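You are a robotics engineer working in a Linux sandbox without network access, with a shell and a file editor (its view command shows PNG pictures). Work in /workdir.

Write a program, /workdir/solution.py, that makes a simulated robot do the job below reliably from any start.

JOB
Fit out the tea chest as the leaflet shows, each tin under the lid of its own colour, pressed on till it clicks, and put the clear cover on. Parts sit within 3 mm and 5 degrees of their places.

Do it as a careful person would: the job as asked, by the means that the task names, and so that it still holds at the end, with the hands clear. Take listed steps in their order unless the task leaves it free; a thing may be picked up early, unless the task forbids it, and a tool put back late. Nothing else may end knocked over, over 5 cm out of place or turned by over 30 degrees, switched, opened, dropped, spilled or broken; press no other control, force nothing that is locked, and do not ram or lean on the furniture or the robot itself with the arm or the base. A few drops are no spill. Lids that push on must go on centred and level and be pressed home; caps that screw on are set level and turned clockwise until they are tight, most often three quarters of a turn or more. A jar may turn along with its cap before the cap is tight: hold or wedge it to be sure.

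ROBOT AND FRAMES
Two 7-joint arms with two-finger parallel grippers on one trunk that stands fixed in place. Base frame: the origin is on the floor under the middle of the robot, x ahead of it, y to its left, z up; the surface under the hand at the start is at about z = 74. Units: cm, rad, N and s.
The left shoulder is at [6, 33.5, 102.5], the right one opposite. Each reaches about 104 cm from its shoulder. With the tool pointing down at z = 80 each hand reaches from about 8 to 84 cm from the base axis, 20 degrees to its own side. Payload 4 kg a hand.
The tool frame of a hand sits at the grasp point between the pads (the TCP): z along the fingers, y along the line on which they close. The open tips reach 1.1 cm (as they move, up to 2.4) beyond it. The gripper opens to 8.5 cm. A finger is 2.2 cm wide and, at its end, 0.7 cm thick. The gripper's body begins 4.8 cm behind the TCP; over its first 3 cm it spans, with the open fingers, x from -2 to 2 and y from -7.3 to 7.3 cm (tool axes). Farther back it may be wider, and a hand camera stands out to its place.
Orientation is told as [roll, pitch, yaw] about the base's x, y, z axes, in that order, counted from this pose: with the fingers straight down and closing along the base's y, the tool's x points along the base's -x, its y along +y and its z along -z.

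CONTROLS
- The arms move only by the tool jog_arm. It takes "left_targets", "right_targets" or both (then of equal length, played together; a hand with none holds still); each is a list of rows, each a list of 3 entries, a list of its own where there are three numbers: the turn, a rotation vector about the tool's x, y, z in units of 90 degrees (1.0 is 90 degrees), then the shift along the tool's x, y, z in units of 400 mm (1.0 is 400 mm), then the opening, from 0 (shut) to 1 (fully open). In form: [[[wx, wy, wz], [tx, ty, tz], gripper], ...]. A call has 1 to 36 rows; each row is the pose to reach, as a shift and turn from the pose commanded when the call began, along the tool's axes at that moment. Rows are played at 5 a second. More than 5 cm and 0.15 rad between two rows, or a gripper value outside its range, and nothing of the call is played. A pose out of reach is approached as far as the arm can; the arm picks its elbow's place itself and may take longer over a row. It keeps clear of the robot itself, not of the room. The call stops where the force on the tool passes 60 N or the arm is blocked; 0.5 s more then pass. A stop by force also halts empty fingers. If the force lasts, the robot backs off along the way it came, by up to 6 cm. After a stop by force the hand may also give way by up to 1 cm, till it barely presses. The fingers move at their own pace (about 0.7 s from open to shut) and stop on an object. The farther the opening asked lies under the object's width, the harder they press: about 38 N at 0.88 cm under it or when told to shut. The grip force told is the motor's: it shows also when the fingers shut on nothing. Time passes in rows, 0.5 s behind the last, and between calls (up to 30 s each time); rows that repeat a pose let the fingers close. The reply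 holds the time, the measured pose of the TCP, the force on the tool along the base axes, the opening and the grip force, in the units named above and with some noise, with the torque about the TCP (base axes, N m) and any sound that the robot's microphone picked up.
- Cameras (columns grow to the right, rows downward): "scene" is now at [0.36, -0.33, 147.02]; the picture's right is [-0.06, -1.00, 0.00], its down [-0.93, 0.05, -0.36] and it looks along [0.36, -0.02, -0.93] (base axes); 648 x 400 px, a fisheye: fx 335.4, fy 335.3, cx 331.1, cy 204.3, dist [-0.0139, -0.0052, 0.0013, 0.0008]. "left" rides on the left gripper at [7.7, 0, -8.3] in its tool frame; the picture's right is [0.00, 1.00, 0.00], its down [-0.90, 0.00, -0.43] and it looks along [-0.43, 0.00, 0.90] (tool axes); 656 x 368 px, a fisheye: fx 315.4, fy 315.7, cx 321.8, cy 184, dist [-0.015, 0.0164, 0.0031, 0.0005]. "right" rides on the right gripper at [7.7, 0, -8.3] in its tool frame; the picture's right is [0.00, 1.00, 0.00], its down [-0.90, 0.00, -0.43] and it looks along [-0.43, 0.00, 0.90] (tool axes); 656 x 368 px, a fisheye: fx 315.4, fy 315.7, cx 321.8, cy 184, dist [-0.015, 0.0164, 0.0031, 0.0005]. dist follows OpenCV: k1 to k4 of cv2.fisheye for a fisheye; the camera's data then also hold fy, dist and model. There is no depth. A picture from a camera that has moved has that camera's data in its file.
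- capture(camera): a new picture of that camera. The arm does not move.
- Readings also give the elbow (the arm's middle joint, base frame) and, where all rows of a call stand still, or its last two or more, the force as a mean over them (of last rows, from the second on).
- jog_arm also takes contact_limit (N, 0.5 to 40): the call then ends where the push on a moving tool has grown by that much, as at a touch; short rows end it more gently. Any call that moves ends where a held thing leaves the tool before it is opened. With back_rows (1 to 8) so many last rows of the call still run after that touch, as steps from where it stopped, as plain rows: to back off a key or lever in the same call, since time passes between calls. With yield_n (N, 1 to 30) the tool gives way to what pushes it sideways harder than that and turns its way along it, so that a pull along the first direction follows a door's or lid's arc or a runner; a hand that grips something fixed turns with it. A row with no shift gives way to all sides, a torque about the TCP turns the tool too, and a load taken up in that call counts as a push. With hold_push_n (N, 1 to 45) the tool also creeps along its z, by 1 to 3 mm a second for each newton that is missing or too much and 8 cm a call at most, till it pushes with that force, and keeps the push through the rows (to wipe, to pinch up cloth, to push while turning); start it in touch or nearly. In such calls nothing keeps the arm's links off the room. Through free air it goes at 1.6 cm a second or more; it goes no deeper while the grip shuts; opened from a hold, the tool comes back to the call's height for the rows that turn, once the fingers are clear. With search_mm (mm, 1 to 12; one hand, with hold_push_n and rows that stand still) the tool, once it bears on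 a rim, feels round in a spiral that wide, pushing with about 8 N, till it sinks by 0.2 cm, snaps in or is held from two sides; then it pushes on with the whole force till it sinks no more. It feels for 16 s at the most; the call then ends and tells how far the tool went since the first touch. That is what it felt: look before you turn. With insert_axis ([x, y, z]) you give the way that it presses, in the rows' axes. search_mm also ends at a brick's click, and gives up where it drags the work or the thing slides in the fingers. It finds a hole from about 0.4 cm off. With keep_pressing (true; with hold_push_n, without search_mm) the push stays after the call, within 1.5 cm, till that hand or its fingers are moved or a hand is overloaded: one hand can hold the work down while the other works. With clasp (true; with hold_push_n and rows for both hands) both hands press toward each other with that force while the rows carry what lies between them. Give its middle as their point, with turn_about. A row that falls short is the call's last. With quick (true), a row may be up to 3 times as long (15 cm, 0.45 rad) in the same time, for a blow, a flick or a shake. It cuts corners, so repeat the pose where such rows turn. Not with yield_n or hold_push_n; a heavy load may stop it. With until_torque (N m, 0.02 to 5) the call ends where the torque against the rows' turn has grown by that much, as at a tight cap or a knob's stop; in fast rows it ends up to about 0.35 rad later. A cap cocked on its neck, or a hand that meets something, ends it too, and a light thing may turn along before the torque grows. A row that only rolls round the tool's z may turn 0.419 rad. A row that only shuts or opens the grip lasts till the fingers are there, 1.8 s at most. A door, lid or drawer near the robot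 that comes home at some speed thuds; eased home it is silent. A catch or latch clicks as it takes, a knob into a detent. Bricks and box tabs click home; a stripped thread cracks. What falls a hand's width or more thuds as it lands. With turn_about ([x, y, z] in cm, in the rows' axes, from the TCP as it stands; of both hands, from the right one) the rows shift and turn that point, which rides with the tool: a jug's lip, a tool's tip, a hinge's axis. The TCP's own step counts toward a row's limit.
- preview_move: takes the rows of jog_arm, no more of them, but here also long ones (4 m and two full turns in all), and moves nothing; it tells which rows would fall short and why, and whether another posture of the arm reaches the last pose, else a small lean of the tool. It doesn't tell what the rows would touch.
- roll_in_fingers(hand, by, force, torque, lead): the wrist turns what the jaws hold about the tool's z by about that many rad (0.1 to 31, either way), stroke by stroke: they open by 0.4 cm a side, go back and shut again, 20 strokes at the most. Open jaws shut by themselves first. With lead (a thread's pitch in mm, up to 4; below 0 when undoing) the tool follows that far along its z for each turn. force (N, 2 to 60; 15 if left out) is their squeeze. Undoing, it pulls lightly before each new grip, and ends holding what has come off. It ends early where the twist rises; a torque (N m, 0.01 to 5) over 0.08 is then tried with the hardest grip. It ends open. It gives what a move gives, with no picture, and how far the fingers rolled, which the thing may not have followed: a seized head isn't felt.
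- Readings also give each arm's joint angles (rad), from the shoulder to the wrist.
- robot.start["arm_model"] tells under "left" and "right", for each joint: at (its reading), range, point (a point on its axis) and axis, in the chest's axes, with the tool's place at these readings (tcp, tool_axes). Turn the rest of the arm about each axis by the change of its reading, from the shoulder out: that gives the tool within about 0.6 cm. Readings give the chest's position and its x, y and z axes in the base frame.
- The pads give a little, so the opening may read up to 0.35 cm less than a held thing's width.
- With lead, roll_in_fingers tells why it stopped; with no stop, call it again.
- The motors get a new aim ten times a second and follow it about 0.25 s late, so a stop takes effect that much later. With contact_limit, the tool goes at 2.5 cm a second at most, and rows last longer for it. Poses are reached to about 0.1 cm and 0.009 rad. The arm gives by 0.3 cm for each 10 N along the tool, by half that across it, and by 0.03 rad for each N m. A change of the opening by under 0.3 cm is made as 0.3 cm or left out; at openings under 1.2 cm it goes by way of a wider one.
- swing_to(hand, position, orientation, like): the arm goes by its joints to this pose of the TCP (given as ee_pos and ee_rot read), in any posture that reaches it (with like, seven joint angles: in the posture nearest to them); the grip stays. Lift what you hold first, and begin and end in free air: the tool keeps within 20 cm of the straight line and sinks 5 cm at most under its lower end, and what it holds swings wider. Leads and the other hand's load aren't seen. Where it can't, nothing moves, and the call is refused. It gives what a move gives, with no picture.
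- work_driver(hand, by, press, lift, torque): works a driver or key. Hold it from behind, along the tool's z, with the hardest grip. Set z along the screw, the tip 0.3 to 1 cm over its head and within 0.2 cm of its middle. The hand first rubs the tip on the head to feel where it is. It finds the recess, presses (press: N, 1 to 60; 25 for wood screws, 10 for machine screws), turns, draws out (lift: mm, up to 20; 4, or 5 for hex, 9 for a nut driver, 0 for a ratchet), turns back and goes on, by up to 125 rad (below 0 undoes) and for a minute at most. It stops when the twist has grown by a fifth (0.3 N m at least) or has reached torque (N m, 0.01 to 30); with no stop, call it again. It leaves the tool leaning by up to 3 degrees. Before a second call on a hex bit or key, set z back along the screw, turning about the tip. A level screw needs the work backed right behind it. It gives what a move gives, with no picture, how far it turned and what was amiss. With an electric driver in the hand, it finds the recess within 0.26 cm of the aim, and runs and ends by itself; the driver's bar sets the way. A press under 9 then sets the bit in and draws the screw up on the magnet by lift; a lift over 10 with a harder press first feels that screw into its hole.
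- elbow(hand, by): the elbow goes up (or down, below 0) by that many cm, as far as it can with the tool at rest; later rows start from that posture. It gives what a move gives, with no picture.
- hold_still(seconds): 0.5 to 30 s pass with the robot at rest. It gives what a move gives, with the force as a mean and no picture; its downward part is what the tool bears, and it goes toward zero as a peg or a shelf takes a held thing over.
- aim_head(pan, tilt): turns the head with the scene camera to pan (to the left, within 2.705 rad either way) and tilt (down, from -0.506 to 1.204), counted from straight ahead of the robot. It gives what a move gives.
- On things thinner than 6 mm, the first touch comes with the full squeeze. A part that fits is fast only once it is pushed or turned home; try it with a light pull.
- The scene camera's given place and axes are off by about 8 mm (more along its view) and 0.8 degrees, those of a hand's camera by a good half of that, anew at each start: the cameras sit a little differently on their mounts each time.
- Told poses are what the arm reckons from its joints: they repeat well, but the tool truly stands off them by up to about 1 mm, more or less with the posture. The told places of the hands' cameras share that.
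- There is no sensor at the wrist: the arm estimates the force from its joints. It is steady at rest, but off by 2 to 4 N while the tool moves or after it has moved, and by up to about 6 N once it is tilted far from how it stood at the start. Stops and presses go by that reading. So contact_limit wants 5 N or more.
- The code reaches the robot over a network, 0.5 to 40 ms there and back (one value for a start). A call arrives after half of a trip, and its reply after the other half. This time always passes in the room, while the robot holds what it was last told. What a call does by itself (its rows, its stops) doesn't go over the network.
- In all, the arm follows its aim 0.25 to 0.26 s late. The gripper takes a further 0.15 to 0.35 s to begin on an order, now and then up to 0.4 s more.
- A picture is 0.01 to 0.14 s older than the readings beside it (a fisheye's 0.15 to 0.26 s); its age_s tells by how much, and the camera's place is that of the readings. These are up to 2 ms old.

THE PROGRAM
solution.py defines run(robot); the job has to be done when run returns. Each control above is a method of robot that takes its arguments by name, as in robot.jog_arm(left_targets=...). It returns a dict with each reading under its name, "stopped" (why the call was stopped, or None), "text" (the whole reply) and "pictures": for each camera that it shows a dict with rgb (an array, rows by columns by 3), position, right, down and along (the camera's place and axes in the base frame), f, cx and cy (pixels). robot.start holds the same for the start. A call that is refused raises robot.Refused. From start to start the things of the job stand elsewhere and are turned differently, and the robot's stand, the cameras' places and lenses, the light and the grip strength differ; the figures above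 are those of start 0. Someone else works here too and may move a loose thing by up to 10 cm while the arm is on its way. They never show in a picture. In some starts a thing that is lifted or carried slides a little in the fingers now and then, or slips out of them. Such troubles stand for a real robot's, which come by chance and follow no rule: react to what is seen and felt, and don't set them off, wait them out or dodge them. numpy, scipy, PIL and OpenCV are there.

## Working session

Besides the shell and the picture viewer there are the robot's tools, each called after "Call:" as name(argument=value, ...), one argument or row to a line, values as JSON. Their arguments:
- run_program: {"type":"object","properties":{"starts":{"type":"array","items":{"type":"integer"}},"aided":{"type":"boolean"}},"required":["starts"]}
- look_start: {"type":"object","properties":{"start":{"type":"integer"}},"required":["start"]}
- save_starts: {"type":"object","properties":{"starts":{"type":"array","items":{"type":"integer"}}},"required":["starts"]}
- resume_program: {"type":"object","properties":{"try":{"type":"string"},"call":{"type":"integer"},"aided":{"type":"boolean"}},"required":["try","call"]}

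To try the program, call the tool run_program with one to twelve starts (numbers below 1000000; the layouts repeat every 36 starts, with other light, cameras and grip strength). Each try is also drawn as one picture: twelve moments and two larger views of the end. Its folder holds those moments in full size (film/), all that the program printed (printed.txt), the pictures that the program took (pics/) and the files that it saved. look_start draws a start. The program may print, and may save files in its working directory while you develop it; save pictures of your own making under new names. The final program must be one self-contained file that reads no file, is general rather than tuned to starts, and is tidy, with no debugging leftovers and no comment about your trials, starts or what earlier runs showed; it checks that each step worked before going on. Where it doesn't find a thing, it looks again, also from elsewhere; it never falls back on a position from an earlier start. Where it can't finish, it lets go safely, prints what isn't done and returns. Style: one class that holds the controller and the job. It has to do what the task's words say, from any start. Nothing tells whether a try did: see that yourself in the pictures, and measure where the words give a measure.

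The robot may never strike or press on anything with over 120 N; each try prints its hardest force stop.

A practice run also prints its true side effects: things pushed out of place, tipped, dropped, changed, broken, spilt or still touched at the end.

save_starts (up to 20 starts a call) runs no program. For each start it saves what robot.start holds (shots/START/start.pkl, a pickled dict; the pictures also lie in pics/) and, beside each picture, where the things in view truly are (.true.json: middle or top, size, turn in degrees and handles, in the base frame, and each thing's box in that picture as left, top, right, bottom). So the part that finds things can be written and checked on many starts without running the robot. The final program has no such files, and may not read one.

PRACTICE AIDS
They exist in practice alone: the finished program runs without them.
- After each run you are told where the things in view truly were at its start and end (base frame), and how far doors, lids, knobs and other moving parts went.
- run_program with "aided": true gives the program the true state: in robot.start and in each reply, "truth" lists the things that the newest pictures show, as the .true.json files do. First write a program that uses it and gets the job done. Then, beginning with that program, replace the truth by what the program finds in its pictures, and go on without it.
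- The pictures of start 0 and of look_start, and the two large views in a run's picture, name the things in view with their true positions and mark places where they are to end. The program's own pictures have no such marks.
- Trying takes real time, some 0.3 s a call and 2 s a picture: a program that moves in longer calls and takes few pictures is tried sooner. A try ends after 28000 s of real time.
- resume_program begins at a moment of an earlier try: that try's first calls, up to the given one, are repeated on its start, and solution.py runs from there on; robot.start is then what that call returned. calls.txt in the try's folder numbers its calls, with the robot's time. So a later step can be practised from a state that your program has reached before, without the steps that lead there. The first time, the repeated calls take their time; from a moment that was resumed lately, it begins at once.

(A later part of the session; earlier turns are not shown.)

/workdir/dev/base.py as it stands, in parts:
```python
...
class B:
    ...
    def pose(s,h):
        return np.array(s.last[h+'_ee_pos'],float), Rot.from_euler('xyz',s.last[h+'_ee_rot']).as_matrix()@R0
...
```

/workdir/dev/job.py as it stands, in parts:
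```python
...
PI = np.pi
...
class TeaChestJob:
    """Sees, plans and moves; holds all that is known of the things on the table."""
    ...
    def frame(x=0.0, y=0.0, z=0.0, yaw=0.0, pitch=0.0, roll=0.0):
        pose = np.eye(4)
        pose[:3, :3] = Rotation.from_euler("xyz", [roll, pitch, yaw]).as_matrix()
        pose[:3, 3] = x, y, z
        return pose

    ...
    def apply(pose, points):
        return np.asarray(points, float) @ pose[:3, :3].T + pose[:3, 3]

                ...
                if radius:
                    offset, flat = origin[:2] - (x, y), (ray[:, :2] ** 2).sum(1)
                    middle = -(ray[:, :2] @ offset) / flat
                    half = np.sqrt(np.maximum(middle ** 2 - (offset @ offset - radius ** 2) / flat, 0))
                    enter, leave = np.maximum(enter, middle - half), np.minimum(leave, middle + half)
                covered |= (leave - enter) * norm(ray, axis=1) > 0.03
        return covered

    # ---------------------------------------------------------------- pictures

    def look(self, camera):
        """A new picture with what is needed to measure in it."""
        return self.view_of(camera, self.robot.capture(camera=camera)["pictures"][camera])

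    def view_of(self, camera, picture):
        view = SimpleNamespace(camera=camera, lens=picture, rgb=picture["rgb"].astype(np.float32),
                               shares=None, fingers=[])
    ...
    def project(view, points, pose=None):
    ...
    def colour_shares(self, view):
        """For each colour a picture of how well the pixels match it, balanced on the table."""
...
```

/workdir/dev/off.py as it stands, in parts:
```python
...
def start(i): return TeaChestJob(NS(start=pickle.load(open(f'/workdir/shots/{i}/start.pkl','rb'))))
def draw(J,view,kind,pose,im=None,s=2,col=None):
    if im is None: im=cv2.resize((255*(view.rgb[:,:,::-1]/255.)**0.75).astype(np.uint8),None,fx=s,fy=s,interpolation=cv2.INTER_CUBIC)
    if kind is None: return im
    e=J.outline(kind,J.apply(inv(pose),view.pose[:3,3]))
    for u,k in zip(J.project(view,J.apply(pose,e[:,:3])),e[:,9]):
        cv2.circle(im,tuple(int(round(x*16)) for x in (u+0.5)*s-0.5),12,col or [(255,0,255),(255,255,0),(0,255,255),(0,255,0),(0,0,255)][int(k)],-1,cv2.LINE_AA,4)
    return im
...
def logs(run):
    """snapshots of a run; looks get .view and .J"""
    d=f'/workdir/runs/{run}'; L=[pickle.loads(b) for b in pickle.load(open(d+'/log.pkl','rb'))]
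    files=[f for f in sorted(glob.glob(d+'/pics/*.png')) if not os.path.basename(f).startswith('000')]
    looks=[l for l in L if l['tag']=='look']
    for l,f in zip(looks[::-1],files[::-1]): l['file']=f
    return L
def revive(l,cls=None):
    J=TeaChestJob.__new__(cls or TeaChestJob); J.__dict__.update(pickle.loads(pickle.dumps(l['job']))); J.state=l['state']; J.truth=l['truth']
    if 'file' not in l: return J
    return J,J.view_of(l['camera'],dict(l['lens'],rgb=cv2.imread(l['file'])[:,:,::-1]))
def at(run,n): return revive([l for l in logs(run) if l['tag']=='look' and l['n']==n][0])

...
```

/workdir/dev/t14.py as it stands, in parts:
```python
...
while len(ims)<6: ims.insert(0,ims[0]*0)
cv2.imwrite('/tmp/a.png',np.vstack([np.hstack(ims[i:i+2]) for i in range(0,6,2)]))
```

```bash
cd /workdir && sed -n '/=== red tin/,$p' runs/014_start9/log.txt | grep -v "search .* tin\|fit .* tin" | head -22 | cut -c1-260; echo ......;  sed -n '/=== yellow tin/,$p' runs/014_start9/log.txt | cut -c1-260 | head -50
```

```text
=== red tin (call 80)
    plan red tin left cost 0.8 pick (56.92 22.94 80.32 | -124.3 0.0 0.0)
  [81] t163 approach>travel 10  L [56.86 22.95 86.91] [0.002, 0.004, -2.169] F[-1.0, -0.3, 1.2] w8.51 g0.1
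  [82] look left (approach)
    plan red tin left cost 0.7 pick (56.99 22.92 80.32 | -125.2 0.0 0.0)
  [83] t165 grab>travel 4  L [57.03 22.89 82.81] [-0.002, 0.0, -2.187] F[-1.4, -0.7, 0.3] w6.91 g0.0
  [84] t167 grab>move 5 {'contact_limit': 10} L [57.03 22.89 80.27] [-0.004, 0.0, -2.178] F[-0.6, -0.5, 1.7] w6.91 g0.0
  [85] t168 grab>set_opening 2  L [57.03 22.87 80.31] [-0.002, 0.0, -2.178] F[-0.5, -0.4, 2.2] w4.88 g33.0
  [86] t169 pick>move 3  L [57.01 22.92 82.28] [-0.004, 0.0, -2.178] F[-1.7, -0.1, -0.5] w4.88 g32.2
  [87] t171 line_up>travel 13  L [57.57 22.06 88.39] [0.002, 0.002, -2.196] F[0.0, -0.8, 1.7] w3.92 g0.1  !! stopped in row 5 (left hand): the held thing left the tool
LOST red tin call 87 at (57.57 22.06 88.39 | 54.2 -0.1 179.9)
    plan red tin left cost 0.7 pick (57.60 22.08 80.32 | -120.0 0.0 0.0)
  [88] t173 approach>travel 4  L [57.56 22.08 86.85] [0.0, 0.0, -2.095] F[-1.4, 0.7, 0.9] w8.51 g0.0
  [89] look left (approach)
    plan red tin left cost 0.7 pick (54.17 25.62 80.32 | -126.0 0.0 0.0)
  [90] t175 approach>travel 5  L [54.19 25.61 88.31] [0.0, 0.002, -2.199] F[-0.2, 0.1, 0.6] w8.51 g0.0
  [91] look left (approach)
    plan red tin left cost 0.7 pick (54.15 25.62 80.32 | -128.1 0.0 0.0)
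  [92] t178 grab>travel 5  L [54.15 25.58 82.78] [-0.002, 0.002, -2.232] F[-1.6, -1.6, 1.5] w6.91 g0.1
  [93] t179 grab>move 5 {'contact_limit': 10} L [54.12 25.68 80.33] [0.0, -0.005, -2.238] F[-0.9, -0.7, 0.9] w6.91 g0.1
  [94] t181 grab>set_opening 2  L [54.12 25.68 80.36] [0.002, -0.005, -2.238] F[-1.4, -1.5, 1.5] w4.88 g32.8
  [95] t182 pick>move 3  L [54.16 25.64 82.37] [0.002, -0.004, -2.238] F[-1.8, 0.1, -0.3] w4.88 g32.1
......
=== yellow tin (call 118)
    plan yellow tin left cost 0.7 pick (70.52 49.52 80.32 | 170.8 0.0 0.0)
  [119] t225 park>travel 20  R [ 32.1  -47.07  97.85] [-0.002, -0.001, -3.14] F[-0.9, 0.6, -0.7] w8.51 g0.2
  [120] t229 approach>travel 15  L [70.53 49.3  86.83] [-0.002, 0.004, 2.979] F[-2.1, -0.5, -0.1] w8.51 g0.0
  [121] look left (approach)
    search yellow tin 0.79 (71.48 50.80 74.00 | -23.5 0.0 0.0) err[-0.22 -0.1   0.  ]
    fit yellow tin 1.00 (71.71 50.79 74.00 | -23.5 0.0 0.0) err[ 0.01 -0.11  0.  ]
    fit yellow tin 1.00 (71.71 50.79 74.00 | -23.5 0.0 0.0) err[ 0.01 -0.11  0.  ]
    search blue tin 0.97 (59.27 45.95 74.00 | 5.2 0.0 0.0) err[-0.13 -0.15  0.  ]
    fit blue tin 1.00 (59.40 46.08 74.00 | 5.2 0.0 0.0) err[ 0.   -0.02  0.  ]
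    fit blue tin 1.00 (59.40 46.08 74.00 | 5.2 0.0 0.0) err[ 0.   -0.02  0.  ]
    plan yellow tin left cost 0.7 pick (71.71 50.79 80.32 | 171.5 0.0 0.0)
  [122] t231 grab>travel 4  L [71.74 50.81 82.82] [0.003, -0.005, 2.99] F[-0.2, -1.4, 0.4] w6.91 g0.0
  [123] t232 grab>move 5 {'contact_limit': 10} L [71.76 50.84 80.35] [0.002, 0.003, 2.99] F[-0.7, 0.3, 1.8] w6.91 g0.0
  [124] t234 grab>set_opening 2  L [71.76 50.83 80.39] [0.004, 0.004, 2.999] F[-0.2, 0.2, 2.5] w4.88 g32.6
  [125] t235 pick>move 3  L [71.76 50.79 82.4 ] [0.002, 0.004, 2.999] F[-1.5, -0.7, 0.3] w4.88 g32.7
  [126] t236 line_up>travel 24  L [71.58 49.84 88.33] [0.0, 0.003, 2.981] F[-1.8, -0.2, 0.3] w3.92 g0.0  !! stopped in row 5 (left hand): the held thing left the tool
LOST yellow tin call 126 at (71.58 49.84 88.33 | -9.2 -0.2 180.0)
    plan yellow tin left cost 0.7 pick (71.53 49.85 80.32 | 180.0 0.0 0.0)
  [127] t238 approach>travel 5  L [71.54 49.85 86.84] [0.002, 0.004, 3.14] F[-1.3, -0.2, 0.5] w8.51 g0.2
  [128] look left (approach)
    search yellow tin 0.50 (69.93 59.45 74.00 | -45.1 0.0 0.0) err[-2.87  3.95  0.  ] truetilt 90
    fit yellow tin 0.14 (70.46 59.19 74.00 | -45.1 0.0 0.0) err[-2.34  3.69  0.  ] truetilt 90
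    fit yellow tin 0.30 (70.50 59.14 74.00 | -45.1 0.0 0.0) err[-2.3   3.64  0.  ] truetilt 90
  [129] t240 look_at>travel 6  L [70.51 50.11 95.98] [0.002, 0.291, 3.138] F[-2.5, -2.5, 0.9] w8.51 g0.2
  [130] look left (look_at)
    search yellow tin 0.46 (71.69 59.57 74.00 | -66.7 0.0 0.0) err[-1.11  4.07  0.  ] truetilt 90
  [131] t244 park>travel 15  L [31.96 46.81 97.76] [-0.001, 0.007, -3.138] F[1.2, -0.8, 0.6] w8.51 g0.1
  [132] t244 find>overview aim_head {'pan': 0, 'tilt': 1.0} L [31.97 46.8  97.75] [-0.001, 0.007, -3.138] F[1.3, -0.9, 0.7] w8.51 g0.1
  [133] t246 find>overview hold_still {'seconds': 0.5} L [31.97 46.81 97.76] [-0.001, 0.007, -3.138] F[1.2, -0.8, 0.7] w8.51 g0.0
  [134] look scene (overview)
    search yellow tin 0.40 (72.24 52.96 74.00 | -143.0 0.0 0.0) err[-0.56 -2.54  0.  ] truetilt 90
  [135] t247 find>overview aim_head {'pan': 0.3, 'tilt': 0.9} L [31.97 46.8  97.76] [-0.001, 0.007, -3.138] F[1.3, -1.1, 0.7] w8.51 g0.0
  [136] t248 find>overview hold_still {'seconds': 0.5} L [31.97 46.8  97.75] [-0.001, 0.007, -3.138] F[1.2, -0.9, 0.5] w8.51 g0.1
  [137] look scene (overview)
    search yellow tin 0.39 (72.72 53.28 74.00 | -144.2 0.0 0.0) err[-0.08 -2.22  0.  ] truetilt 90
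  [138] t249 find>overview aim_head {'pan': -0.3, 'tilt': 0.9} L [31.97 46.81 97.76] [-0.001, 0.007, -3.138] F[1.1, -1.1, 0.7] w8.51 g0.1
  [139] t250 find>overview hold_still {'seconds': 0.5} L [31.97 46.8  97.76] [-0.001, 0.007, -3.138] F[1.2, -1.1, 0.6] w8.51 g0.1
  [140] look scene (overview)
    search yellow tin 0.41 (71.92 52.84 74.00 | -141.6 0.0 0.0) err[-0.88 -2.66  0.  ] truetilt 90
  [141] t252 find>overview aim_head {'pan': 0, 'tilt': 1.2} L [31.97 46.8  97.76] [-0.001, 0.007, -3.138] F[1.3, -1.0, 0.5] w8.51 g0.0
  [142] t253 find>overview hold_still {'seconds': 0.5} L [31.97 46.8  97.76] [-0.001, 0.007, -3.138] F[1.3, -0.9, 0.6] w8.51 g0.0
  [143] look scene (overview)
    search yellow tin 0.46 (65.28 -41.12 74.00 | 147.6 0.0 0.0) err[ -7.52 -96.62   0.  ] truetilt 90
Stopped: the yellow tin is not to be found
Not done: yellow tin, blue tin, white tin, purple tin, red lid, green lid, yellow lid, blue lid, white lid, purple lid, scoop, cover
calls 143 cpu 17 robot time 252.6
```

```bash
cd /workdir && sed -n '/=== yellow tin/,$p' runs/014_start7/log.txt | cut -c1-220 | head -60
```

```text
=== yellow tin (call 130)
    plan yellow tin left cost 2.8 pick (87.75 37.96 80.59 | -159.9 22.9 0.0)
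  [131] t233 approach>travel 19  L [88.23 39.39 88.12] [0.016, 0.387, -2.826] F[-34.2, 2.5, 14.3] w8.36 g0.0
  [132] look left (approach)
    search yellow tin 0.11 (89.93 41.73 74.00 | -13.0 0.0 0.0) err[0.13 0.23 0.  ]
  [133] t235 look_at>travel 6  L [85.71 36.21 94.78] [-0.017, 0.459, -2.798] F[0.4, -1.2, -1.2] w8.53 g0.0
  [134] look left (look_at)
    search yellow tin 0.16 (75.37 26.97 74.00 | 37.2 0.0 0.0) err[-14.43 -14.53   0.  ]
  [135] t239 park>travel 19  L [31.96 46.69 97.85] [0.0, 0.007, -3.136] F[0.6, -2.1, -1.0] w8.53 g0.0
  [136] t240 find>overview aim_head {'pan': 0, 'tilt': 1.0} L [31.97 46.7  97.84] [0.0, 0.007, -3.136] F[0.4, -2.1, -0.8] w8.53 g0.1
  [137] t241 find>overview hold_still {'seconds': 0.5} L [31.97 46.7  97.84] [0.0, 0.007, -3.136] F[0.5, -2.2, -0.9] w8.53 g0.1
  [138] look scene (overview)
    search yellow tin 0.38 (54.44 -41.44 74.00 | 141.7 0.0 0.0) err[-35.36 -82.94   0.  ]
  [139] t243 find>overview aim_head {'pan': 0.3, 'tilt': 0.9} L [31.97 46.7  97.84] [0.0, 0.007, -3.136] F[0.5, -2.1, -0.9] w8.53 g0.0
  [140] t244 find>overview hold_still {'seconds': 0.5} L [31.97 46.7  97.84] [0.0, 0.007, -3.136] F[0.5, -2.3, -0.8] w8.53 g0.0
  [141] look scene (overview)
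    search yellow tin 0.39 (54.92 -40.88 74.00 | 140.6 0.0 0.0) err[-34.88 -82.38   0.  ]
  [142] t245 find>overview aim_head {'pan': -0.3, 'tilt': 0.9} L [31.97 46.7  97.84] [0.0, 0.007, -3.136] F[0.6, -2.1, -0.9] w8.53 g0.1
  [143] t246 find>overview hold_still {'seconds': 0.5} L [31.97 46.7  97.84] [0.0, 0.007, -3.136] F[0.6, -2.1, -0.9] w8.53 g0.0
  [144] look scene (overview)
    search yellow tin 0.39 (54.88 -41.36 74.00 | 143.5 0.0 0.0) err[-34.92 -82.86   0.  ]
  [145] t247 find>overview aim_head {'pan': 0, 'tilt': 1.2} L [31.97 46.7  97.84] [0.0, 0.007, -3.136] F[0.5, -2.2, -1.0] w8.53 g0.1
  [146] t248 find>overview hold_still {'seconds': 0.5} L [31.96 46.7  97.84] [0.0, 0.007, -3.136] F[0.6, -2.1, -1.0] w8.53 g0.1
  [147] look scene (overview)
    search yellow tin 0.37 (54.20 -41.24 74.00 | 142.5 0.0 0.0) err[-35.6  -82.74   0.  ]
Stopped: the yellow tin is not to be found
Not done: yellow tin, blue tin, white tin, purple tin, red lid, green lid, yellow lid, blue lid, white lid, purple lid, scoop, cover
calls 147 cpu 15 robot time 248.4
```

```bash
cd /workdir/dev && cat > show.py <<'E'
# show.py run:call ... -> /tmp/a.png (2 columns)
from off import *
ims=[]
for a in sys.argv[1:]:
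    run,n=a.split(':'); l=[l for l in logs(run) if l['tag']=='look' and l['n']==int(n)][0]
    im=cv2.imread(l['file']); im=(255*(im/255.)**0.75).astype(np.uint8); im=cv2.copyMakeBorder(im,0,400-im.shape[0],0,656-im.shape[1],0) if im.shape[0]<400 else cv2.copyMakeBorder(im,0,0,0,656-im.shape[1],0)
    cv2.putText(im,a,(5,15),0,0.5,(0,255,255)); ims.append(im)
if len(ims)%2: ims.append(0*ims[0])
cv2.imwrite('/tmp/a.png',np.vstack([np.hstack(ims[i:i+2]) for i in range(0,len(ims),2)]))
E
python3 show.py 014_start7:132 014_start7:134 014_start7:138 014_start9:128 014_start2:34 014_start2:36
```

```text
(no output)
```

View /tmp/a.png

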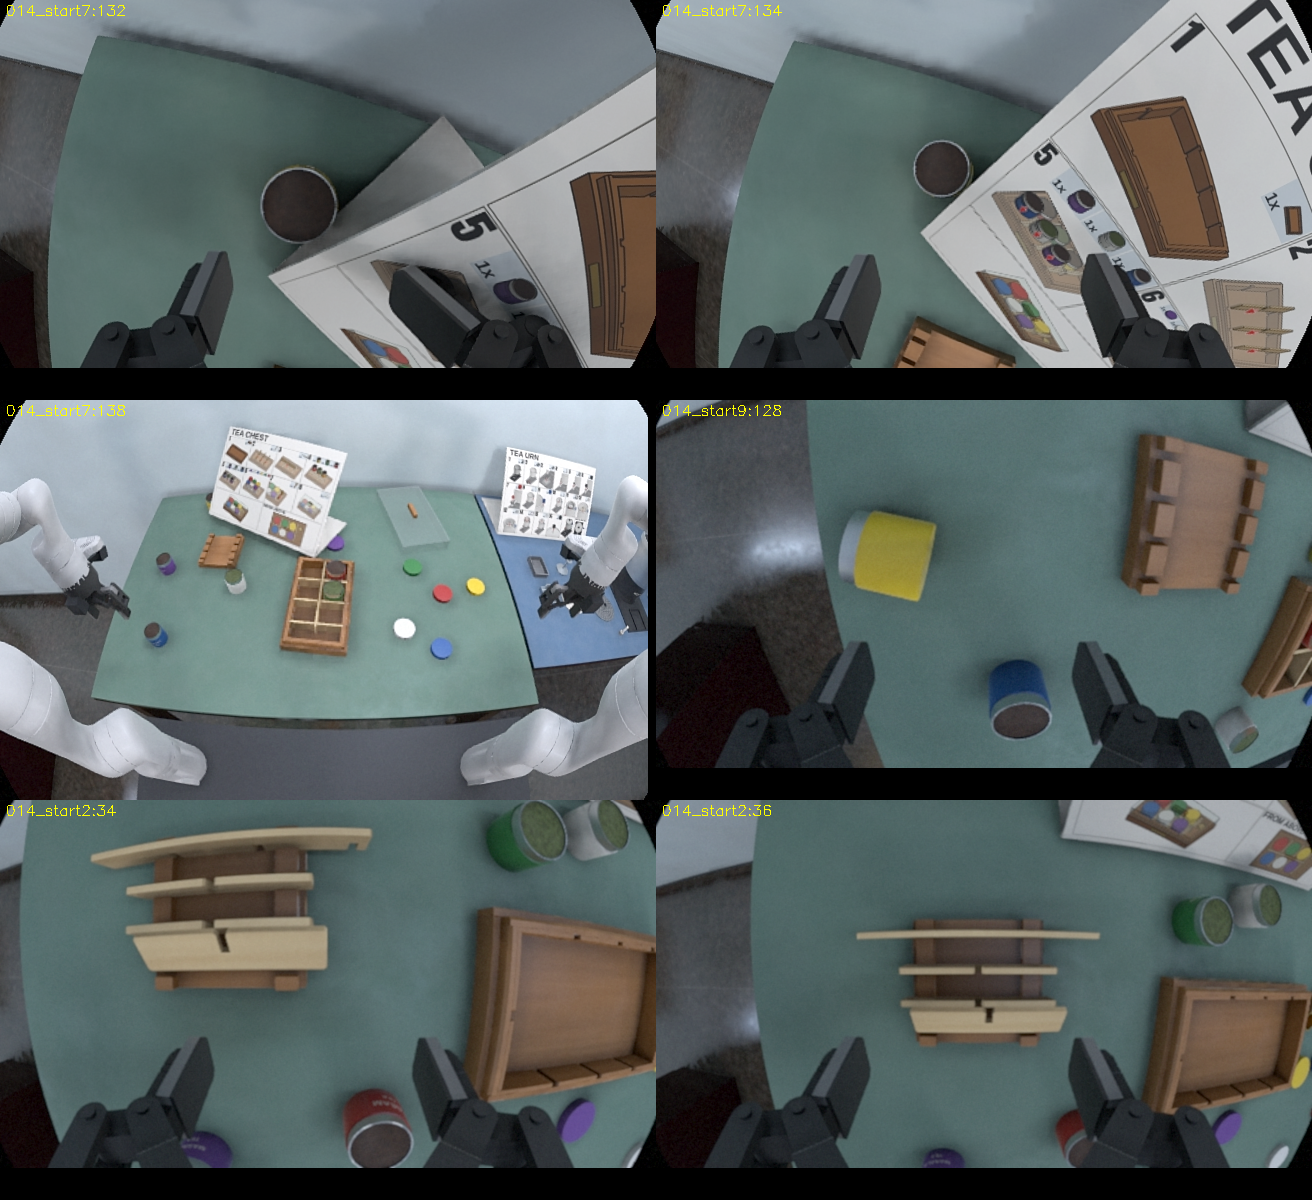

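```bash
cd /workdir/dev && grep -n "leaflet\|scene" ../runs/014_start7/log.txt | head; ls ../runs/014_start7/pics | head -8; python3 - <<'E'
from off import *
L=[l for l in logs('014_start7') if l['tag']=='look' and l['camera']=='scene']
print([l['n'] for l in L])
E
python3 show.py 014_start7:$(grep -m1 "look scene" ../runs/014_start7/log.txt | sed 's/.*\[\([0-9]*\)\].*/\1/') 014_start7:138; grep -h "search leaflet" ../runs/014_*/log.txt ../runs/008_*/log.txt
```

```text
7:  [7] look scene (overview)
10:    search leaflet 0.85 (79.27 6.62 74.00 | -90.0 0.0 0.0)
316:  [138] look scene (overview)
320:  [141] look scene (overview)
324:  [144] look scene (overview)
328:  [147] look scene (overview)
000_left.json
000_left.png
000_right.json
000_right.png
000_scene.json
000_scene.png
009_scene.json
009_scene.png
[7, 138, 141, 144, 147]
    search leaflet 0.83 (83.47 -2.30 74.00 | -91.3 0.0 0.0)
    search leaflet 0.76 (78.22 1.23 74.00 | -90.0 0.0 0.0)
    search leaflet 0.84 (86.78 -6.50 74.00 | -89.4 0.0 0.0)
    search leaflet 0.85 (78.53 1.83 74.00 | -90.0 0.0 0.0)
    search leaflet 0.85 (79.27 6.62 74.00 | -90.0 0.0 0.0)
    search leaflet 0.83 (83.03 1.45 74.00 | -87.4 0.0 0.0)grep: ../runs/008_*/log.txt: No such file or directory
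```

View /tmp/a.png

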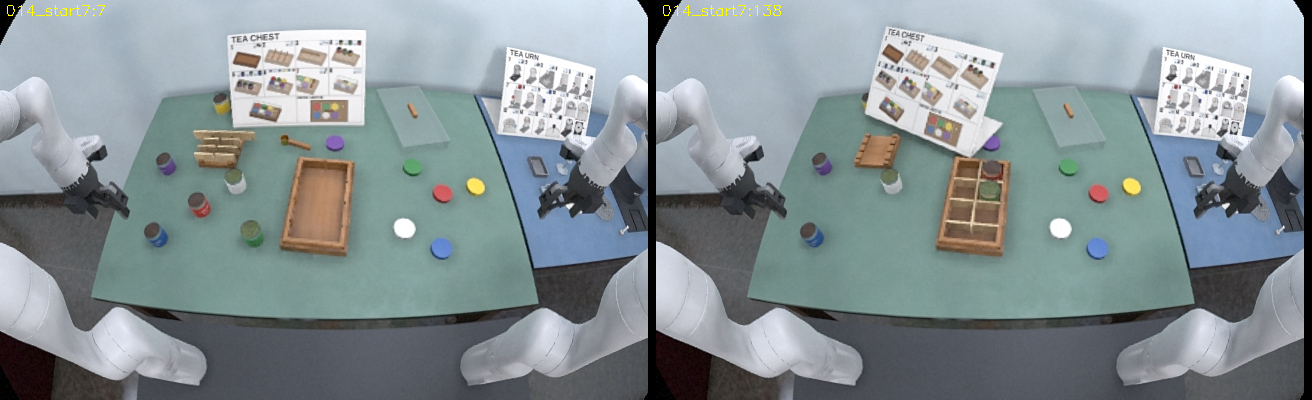

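```bash
cd /workdir/dev && sed -n '/=== green tin/,/=== yellow tin/p' ../runs/014_start7/log.txt | grep "^  \[" | cut -c1-170; ls ../runs/014_start7/film; python3 - <<'E'
from off import *
L=[l for l in logs('014_start7') if l['tag']=='look' and l['n'] in (129,132,134)]
for l in L: print(l['n'],l['state']['left_joint angles'],l['state']['left_elbow'],l['state']['left_ee_pos'],l['state']['left_ee_rot'])
E
```

```text
  [117] t210 approach>travel 11  L [38.86 19.76 86.8 ] [0.005, -0.002, 2.559] F[-0.1, -1.7, -0.3] w8.53 g0.1
  [118] look left (approach)
  [119] t212 grab>travel 4  L [39.01 19.97 82.81] [-0.002, -0.002, 2.583] F[-0.7, -1.0, -0.2] w6.93 g0.0
  [120] t213 grab>move 5 {'contact_limit': 10} L [38.98 19.97 80.26] [-0.005, 0.005, 2.573] F[1.2, -0.5, 0.0] w6.93 g0.0
  [121] t215 grab>set_opening 2  L [38.96 19.96 80.39] [-0.005, 0.005, 2.574] F[1.3, -0.4, 0.5] w4.83 g28.5
  [122] t216 pick>move 3  L [38.99 19.94 82.37] [-0.007, 0.005, 2.573] F[-0.3, -1.0, -1.1] w4.83 g28.6
  [123] t219 line_up>travel 15  L [50.57 -0.02 87.07] [0.005, -0.002, 2.257] F[-0.3, -1.1, -1.4] w4.83 g28.1
  [124] look left (line_up)
  [125] t220 lower>move 3  L [50.46  0.07 85.01] [0.003, 0.01, 2.248] F[-0.3, -0.8, -0.8] w4.83 g28.7
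  [126] t223 place>lower 11 {'contact_limit': 8} L [50.38 -0.03 81.08] [-0.004, 0.005, 2.248] F[-1.9, -1.5, 6.8] w4.83 g28.1
  [127] t225 release>set_opening 2  L [50.37 -0.03 81.08] [-0.004, 0.005, 2.248] F[-0.4, -2.1, -0.1] w5.96 g0.1
  [128] t226 release>move 3  L [50.4   0.09 84.13] [-0.003, 0.007, 2.248] F[0.6, -0.8, -0.4] w5.96 g0.1
  [129] t228 look_at>travel 7  L [48.64  2.1  88.1 ] [0.0, 0.302, 2.249] F[-0.3, -1.0, 0.1] w8.53 g0.0
  [130] look left (look_at)
00_0s.png
01_15s.png
02_39s.png
03_60s.png
04_77s.png
05_96s.png
06_128s.png
07_157s.png
08_186s.png
09_223s.png
10_244s.png
11_248s.png
132 [-0.056, 1.237, -0.056, 0.323, 0.148, 1.208, -0.291] [45.69, 35.7, 116.3] [88.23, 39.39, 88.12] [0.016, 0.387, -2.826]
134 [0.026, 1.011, 0.0, 0.634, 0.202, 1.08, -0.433] [41.7, 32.58, 124.79] [85.71, 36.21, 94.78] [-0.017, 0.459, -2.798]
```

View /workdir/runs/014_start7/film.png

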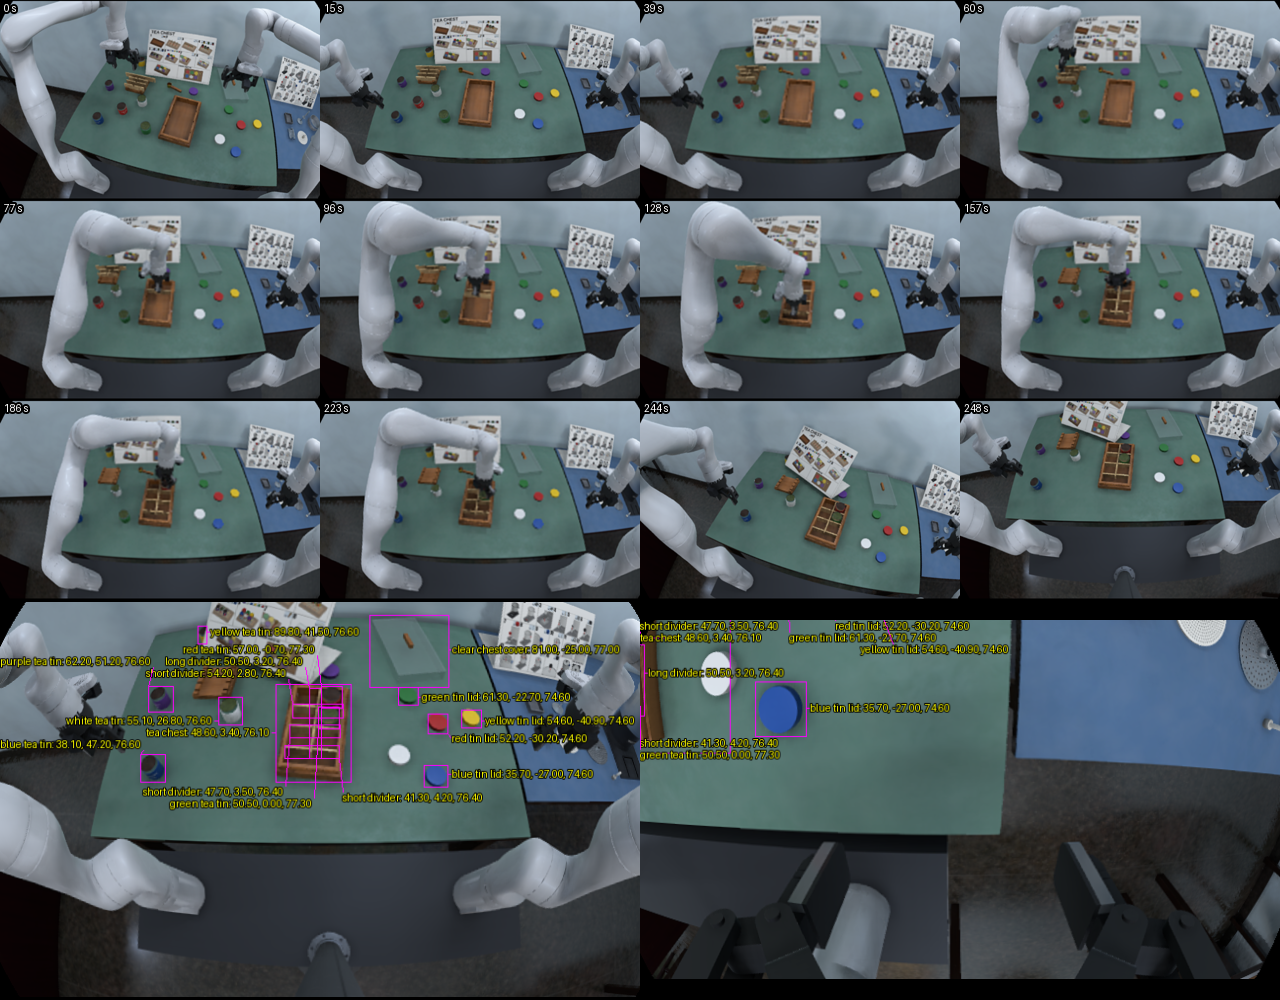

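```bash
cd /workdir/dev && python3 - <<'E'
from off import *
def ray(v,u,z):
    from scipy.optimize import least_squares
    r=least_squares(lambda p: TeaChestJob.project(v,np.array([p[0],p[1],z]))-u,[70,0]); return r.x
for n,pts in ((7,[(233,127),(365,124)]),(138,[(864-656,118),(970-656,155),(1002-656,122)])):
    J,v=at('014_start7',n); print(n,[ray(v,np.array(p),74) for p in pts])
a=cv2.imread('/workdir/runs/014_start7/film/10_244s.png'); print(a.shape)
J,v=at('014_start7',141)
im=cv2.resize(v.rgb[:220,220:560,::-1].astype(np.uint8),None,fx=3.5,fy=3.5,interpolation=cv2.INTER_CUBIC); cv2.imwrite('/tmp/a.png',im)
E
cat ../runs/014_start7/calls.txt | sed -n 128,135p | cut -c1-200; cat ../runs/014_start7/printed.txt | head
```

```text
7 [array([79.78, 32.32]), array([ 80.28, -10.72])]
138 [array([85.02, 42.62]), array([66.89,  5.14]), array([81.11, -4.65])]
(400, 640, 3)
128 226.1 s jog_arm
129 228.0 s jog_arm
130 228.0 s capture
131 233.0 s jog_arm
132 233.0 s capture
133 234.9 s jog_arm
134 234.9 s capture
135 239.3 s jog_arm
Stopped: the yellow tin is not to be found
Not done: yellow tin, blue tin, white tin, purple tin, red lid, green lid, yellow lid, blue lid, white lid, purple lid, scoop, cover
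calls 147 cpu 15 robot time 248.4
```

View /tmp/a.png

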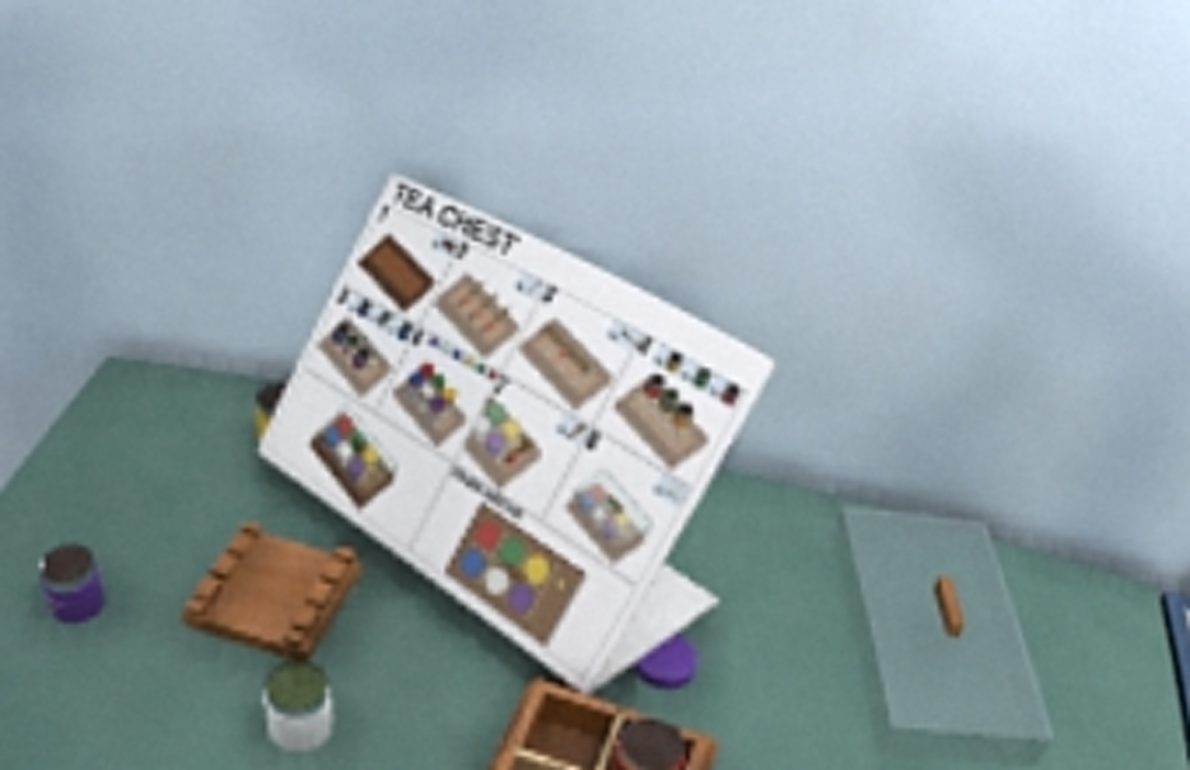

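```bash
cd /workdir/dev && ls ../runs/008_start1/pics ../shots | head -40; python3 - <<'E'
from off import *
ims=[]
for i in range(12):
    J=start(i); p=J.state['pictures']['scene']; im=p['rgb'][:,:,::-1].copy()
    f=sorted(glob.glob(f'/workdir/runs/008_start{i}/pics/*scene.png'))
    if len(f)>1: im=cv2.imread(f[1])
    im=im[0:200,130:530].copy(); cv2.putText(im,str(i),(5,15),0,0.6,(0,0,255),2); ims.append(im)
cv2.imwrite('/tmp/a.png',np.vstack([np.hstack(ims[i:i+3]) for i in range(0,12,3)]))
E
```

```text
../runs/008_start1/pics:
000_left.json
000_left.png
000_right.json
000_right.png
000_scene.json
000_scene.png
009_scene.json
009_scene.png
012_scene.json
012_scene.png
016_right.json
016_right.png
018_right.json
018_right.png
021_right.json
021_right.png
023_right.json
023_right.png
029_left.json
029_left.png
031_left.json
031_left.png
034_left.json
034_left.png
036_left.json
036_left.png

../shots:
0
1
10
11
2
3
4
5
6
7
8
```

View /tmp/a.png

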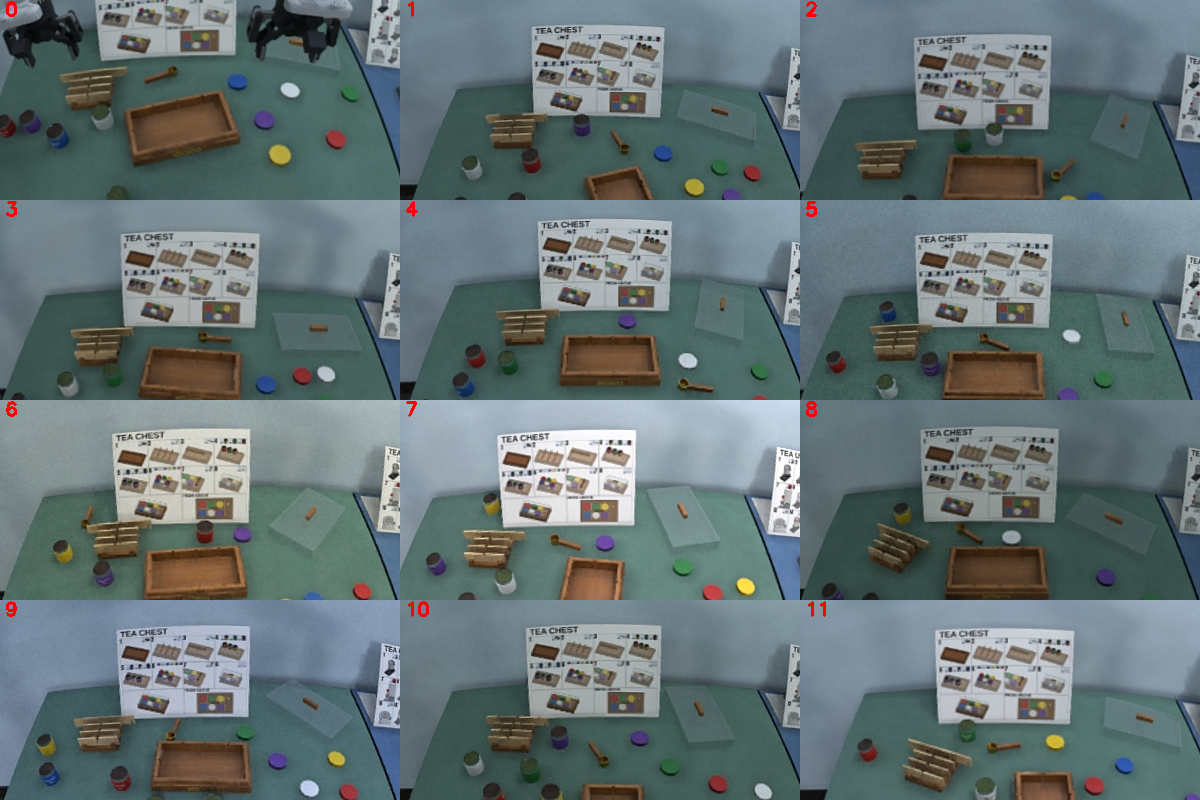

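```bash
cd /workdir/dev && cat > t16.py <<'E'
from off import *
from scipy.optimize import least_squares
for run in ['014_start1','014_start2','014_start4','014_start5','014_start7','014_start9','011_start3','011_start6']:
    l=[l for l in logs(run) if l['tag']=='look' and l['camera']=='scene'][0]; J,v=revive(l)
    w=J.colour_shares(v)['white']; g=v.rgb.mean(2)
    m=cv2.morphologyEx(((w>0.5)&(g>np.percentile(g[20:130,230:400],55))).astype(np.uint8),cv2.MORPH_CLOSE,np.ones((7,7)))
    n,lab,st,ce=cv2.connectedComponentsWithStats(m); k=min(range(1,n),key=lambda k: -st[k,4]+1e5*(abs(ce[k,0]-330)>80))
    pts=np.argwhere(lab==k)[:,::-1].astype(float)
    cs=[pts[np.argmax(pts@np.array(d))] for d in ((-1,1),(1,1),(-1,-1),(1,-1))]
    def res(p):
        x,y,yaw,hw,d,h=p; P=J.apply(J.frame(x,y,74,yaw),[(-hw,0,0),(hw,0,0),(-hw,d,h),(hw,d,h)]); return (J.project(v,P)-cs).ravel()
    r=least_squares(res,[80,0,-PI/2,21,15,25]); print(run,np.array(cs).ravel(),r.x,np.abs(r.fun).max().round(1))
E
python3 t16.py
```

```text
014_start1 [264. 112. 647. 101. 229.   9. 638.   0.] [113.35 -94.88  -1.32 123.4   35.61  30.92] 20.9
014_start2 [249. 128. 377. 127. 251.  12. 375.   0.] [79.23  5.66 -1.55 20.63 30.03 29.46] 4.1
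014_start4 [272. 108. 647.  99. 228.   0. 638.   0.] [115.83 -97.7   -1.31 124.95  36.42  33.15] 17.4
014_start5 [394. 139. 410. 139. 396. 131. 408. 133.] [ 74.09 -22.16  -1.64   2.25   2.55   0.58] 1.1
014_start7 [234. 126. 363. 124. 259.   0. 396.   0.] [80.34 10.33 -1.75 22.79 36.87 28.92] 9.5
014_start9 [252. 115. 377. 117. 247.  12. 369.   0.] [84.77  5.84 -1.51 20.73 26.51 28.64] 4.1
011_start3 [255. 125. 384. 126. 266.   5. 372.   0.] [80.2   3.99 -1.55 20.85 49.75 22.11] 1.6
011_start6 [248. 119. 378. 121. 241.   0. 409.   6.] [82.75  4.7  -1.69 22.66  8.48 38.62] 8.6
```

```bash
cd /workdir/dev && python3 - <<'E'
from off import *
ims=[]
for run in ('014_start7','014_start2'):
    l=[l for l in logs(run) if l['tag']=='look' and l['camera']=='scene'][0]; J,v=revive(l)
    im=cv2.resize(v.rgb[15:145,215:395,::-1].astype(np.uint8),None,fx=4,fy=4,interpolation=cv2.INTER_CUBIC); ims.append(im)
cv2.imwrite('/tmp/a.png',np.hstack(ims))
E
```

```text
(no output)
```

View /tmp/a.png

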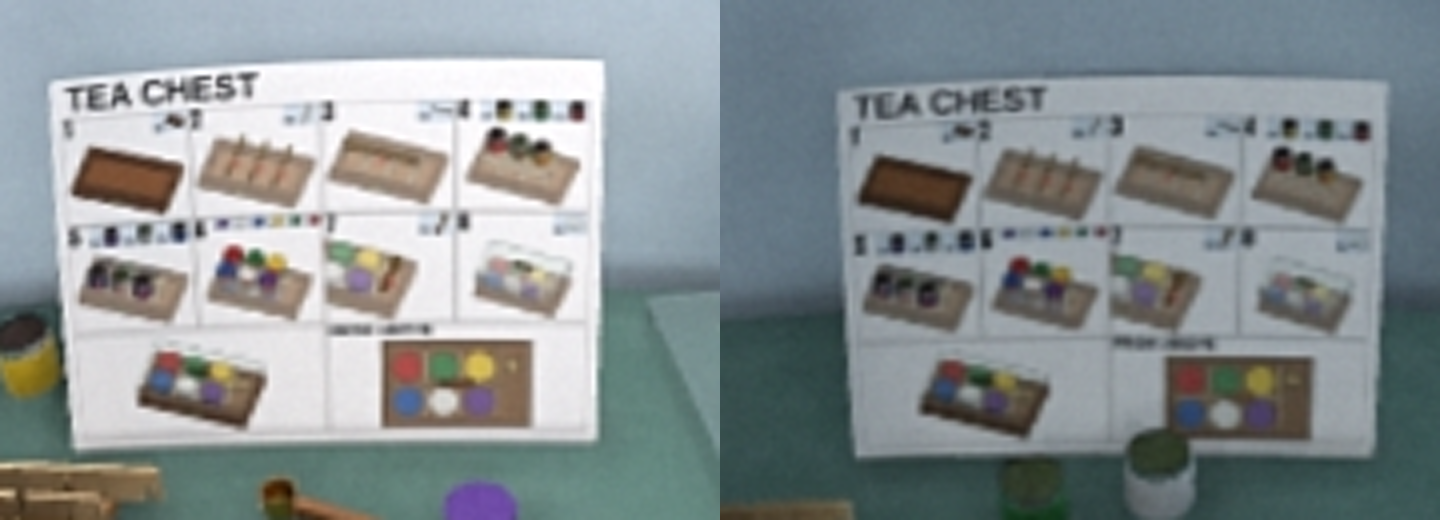

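```bash
cd /workdir/dev && python3 - <<'E'
from off import *
from scipy.optimize import least_squares
for run,cs in (('014_start7',[(75,449),(597,441),(49,82),(604,61)]),('014_start2',[(856-720,457),(1374-720,457),(838-720,89),(1388-720,82)])):
    l=[l for l in logs(run) if l['tag']=='look' and l['camera']=='scene'][0]; J,v=revive(l)
    cs=(np.array(cs)+0.5)/4-0.5+(215,15)
    def res(p):
        x,y,yaw,hw,d,h=p; P=J.apply(J.frame(x,y,74,yaw),[(-hw,0,0),(hw,0,0),(-hw,d,h),(hw,d,h)]); return (J.project(v,P)-cs).ravel()
    r=least_squares(res,[80,0,-PI/2,21,15,25]); print(run,r.x,np.abs(r.fun).max().round(1))
J,v=at('014_start1',[l['n'] for l in logs('014_start1') if l['tag']=='look' and l['who']=='approach'][3])
cv2.imwrite('/tmp/a.png',draw(J,v,None,None)); print(v.pose[:3,3])
E
```

```text
014_start7 [79.85 10.96 -1.57 21.24 14.82 26.55] 0.2
014_start2 [78.6   5.8  -1.58 20.8  15.01 25.84] 0.0
[77.92 29.84 99.52]
```

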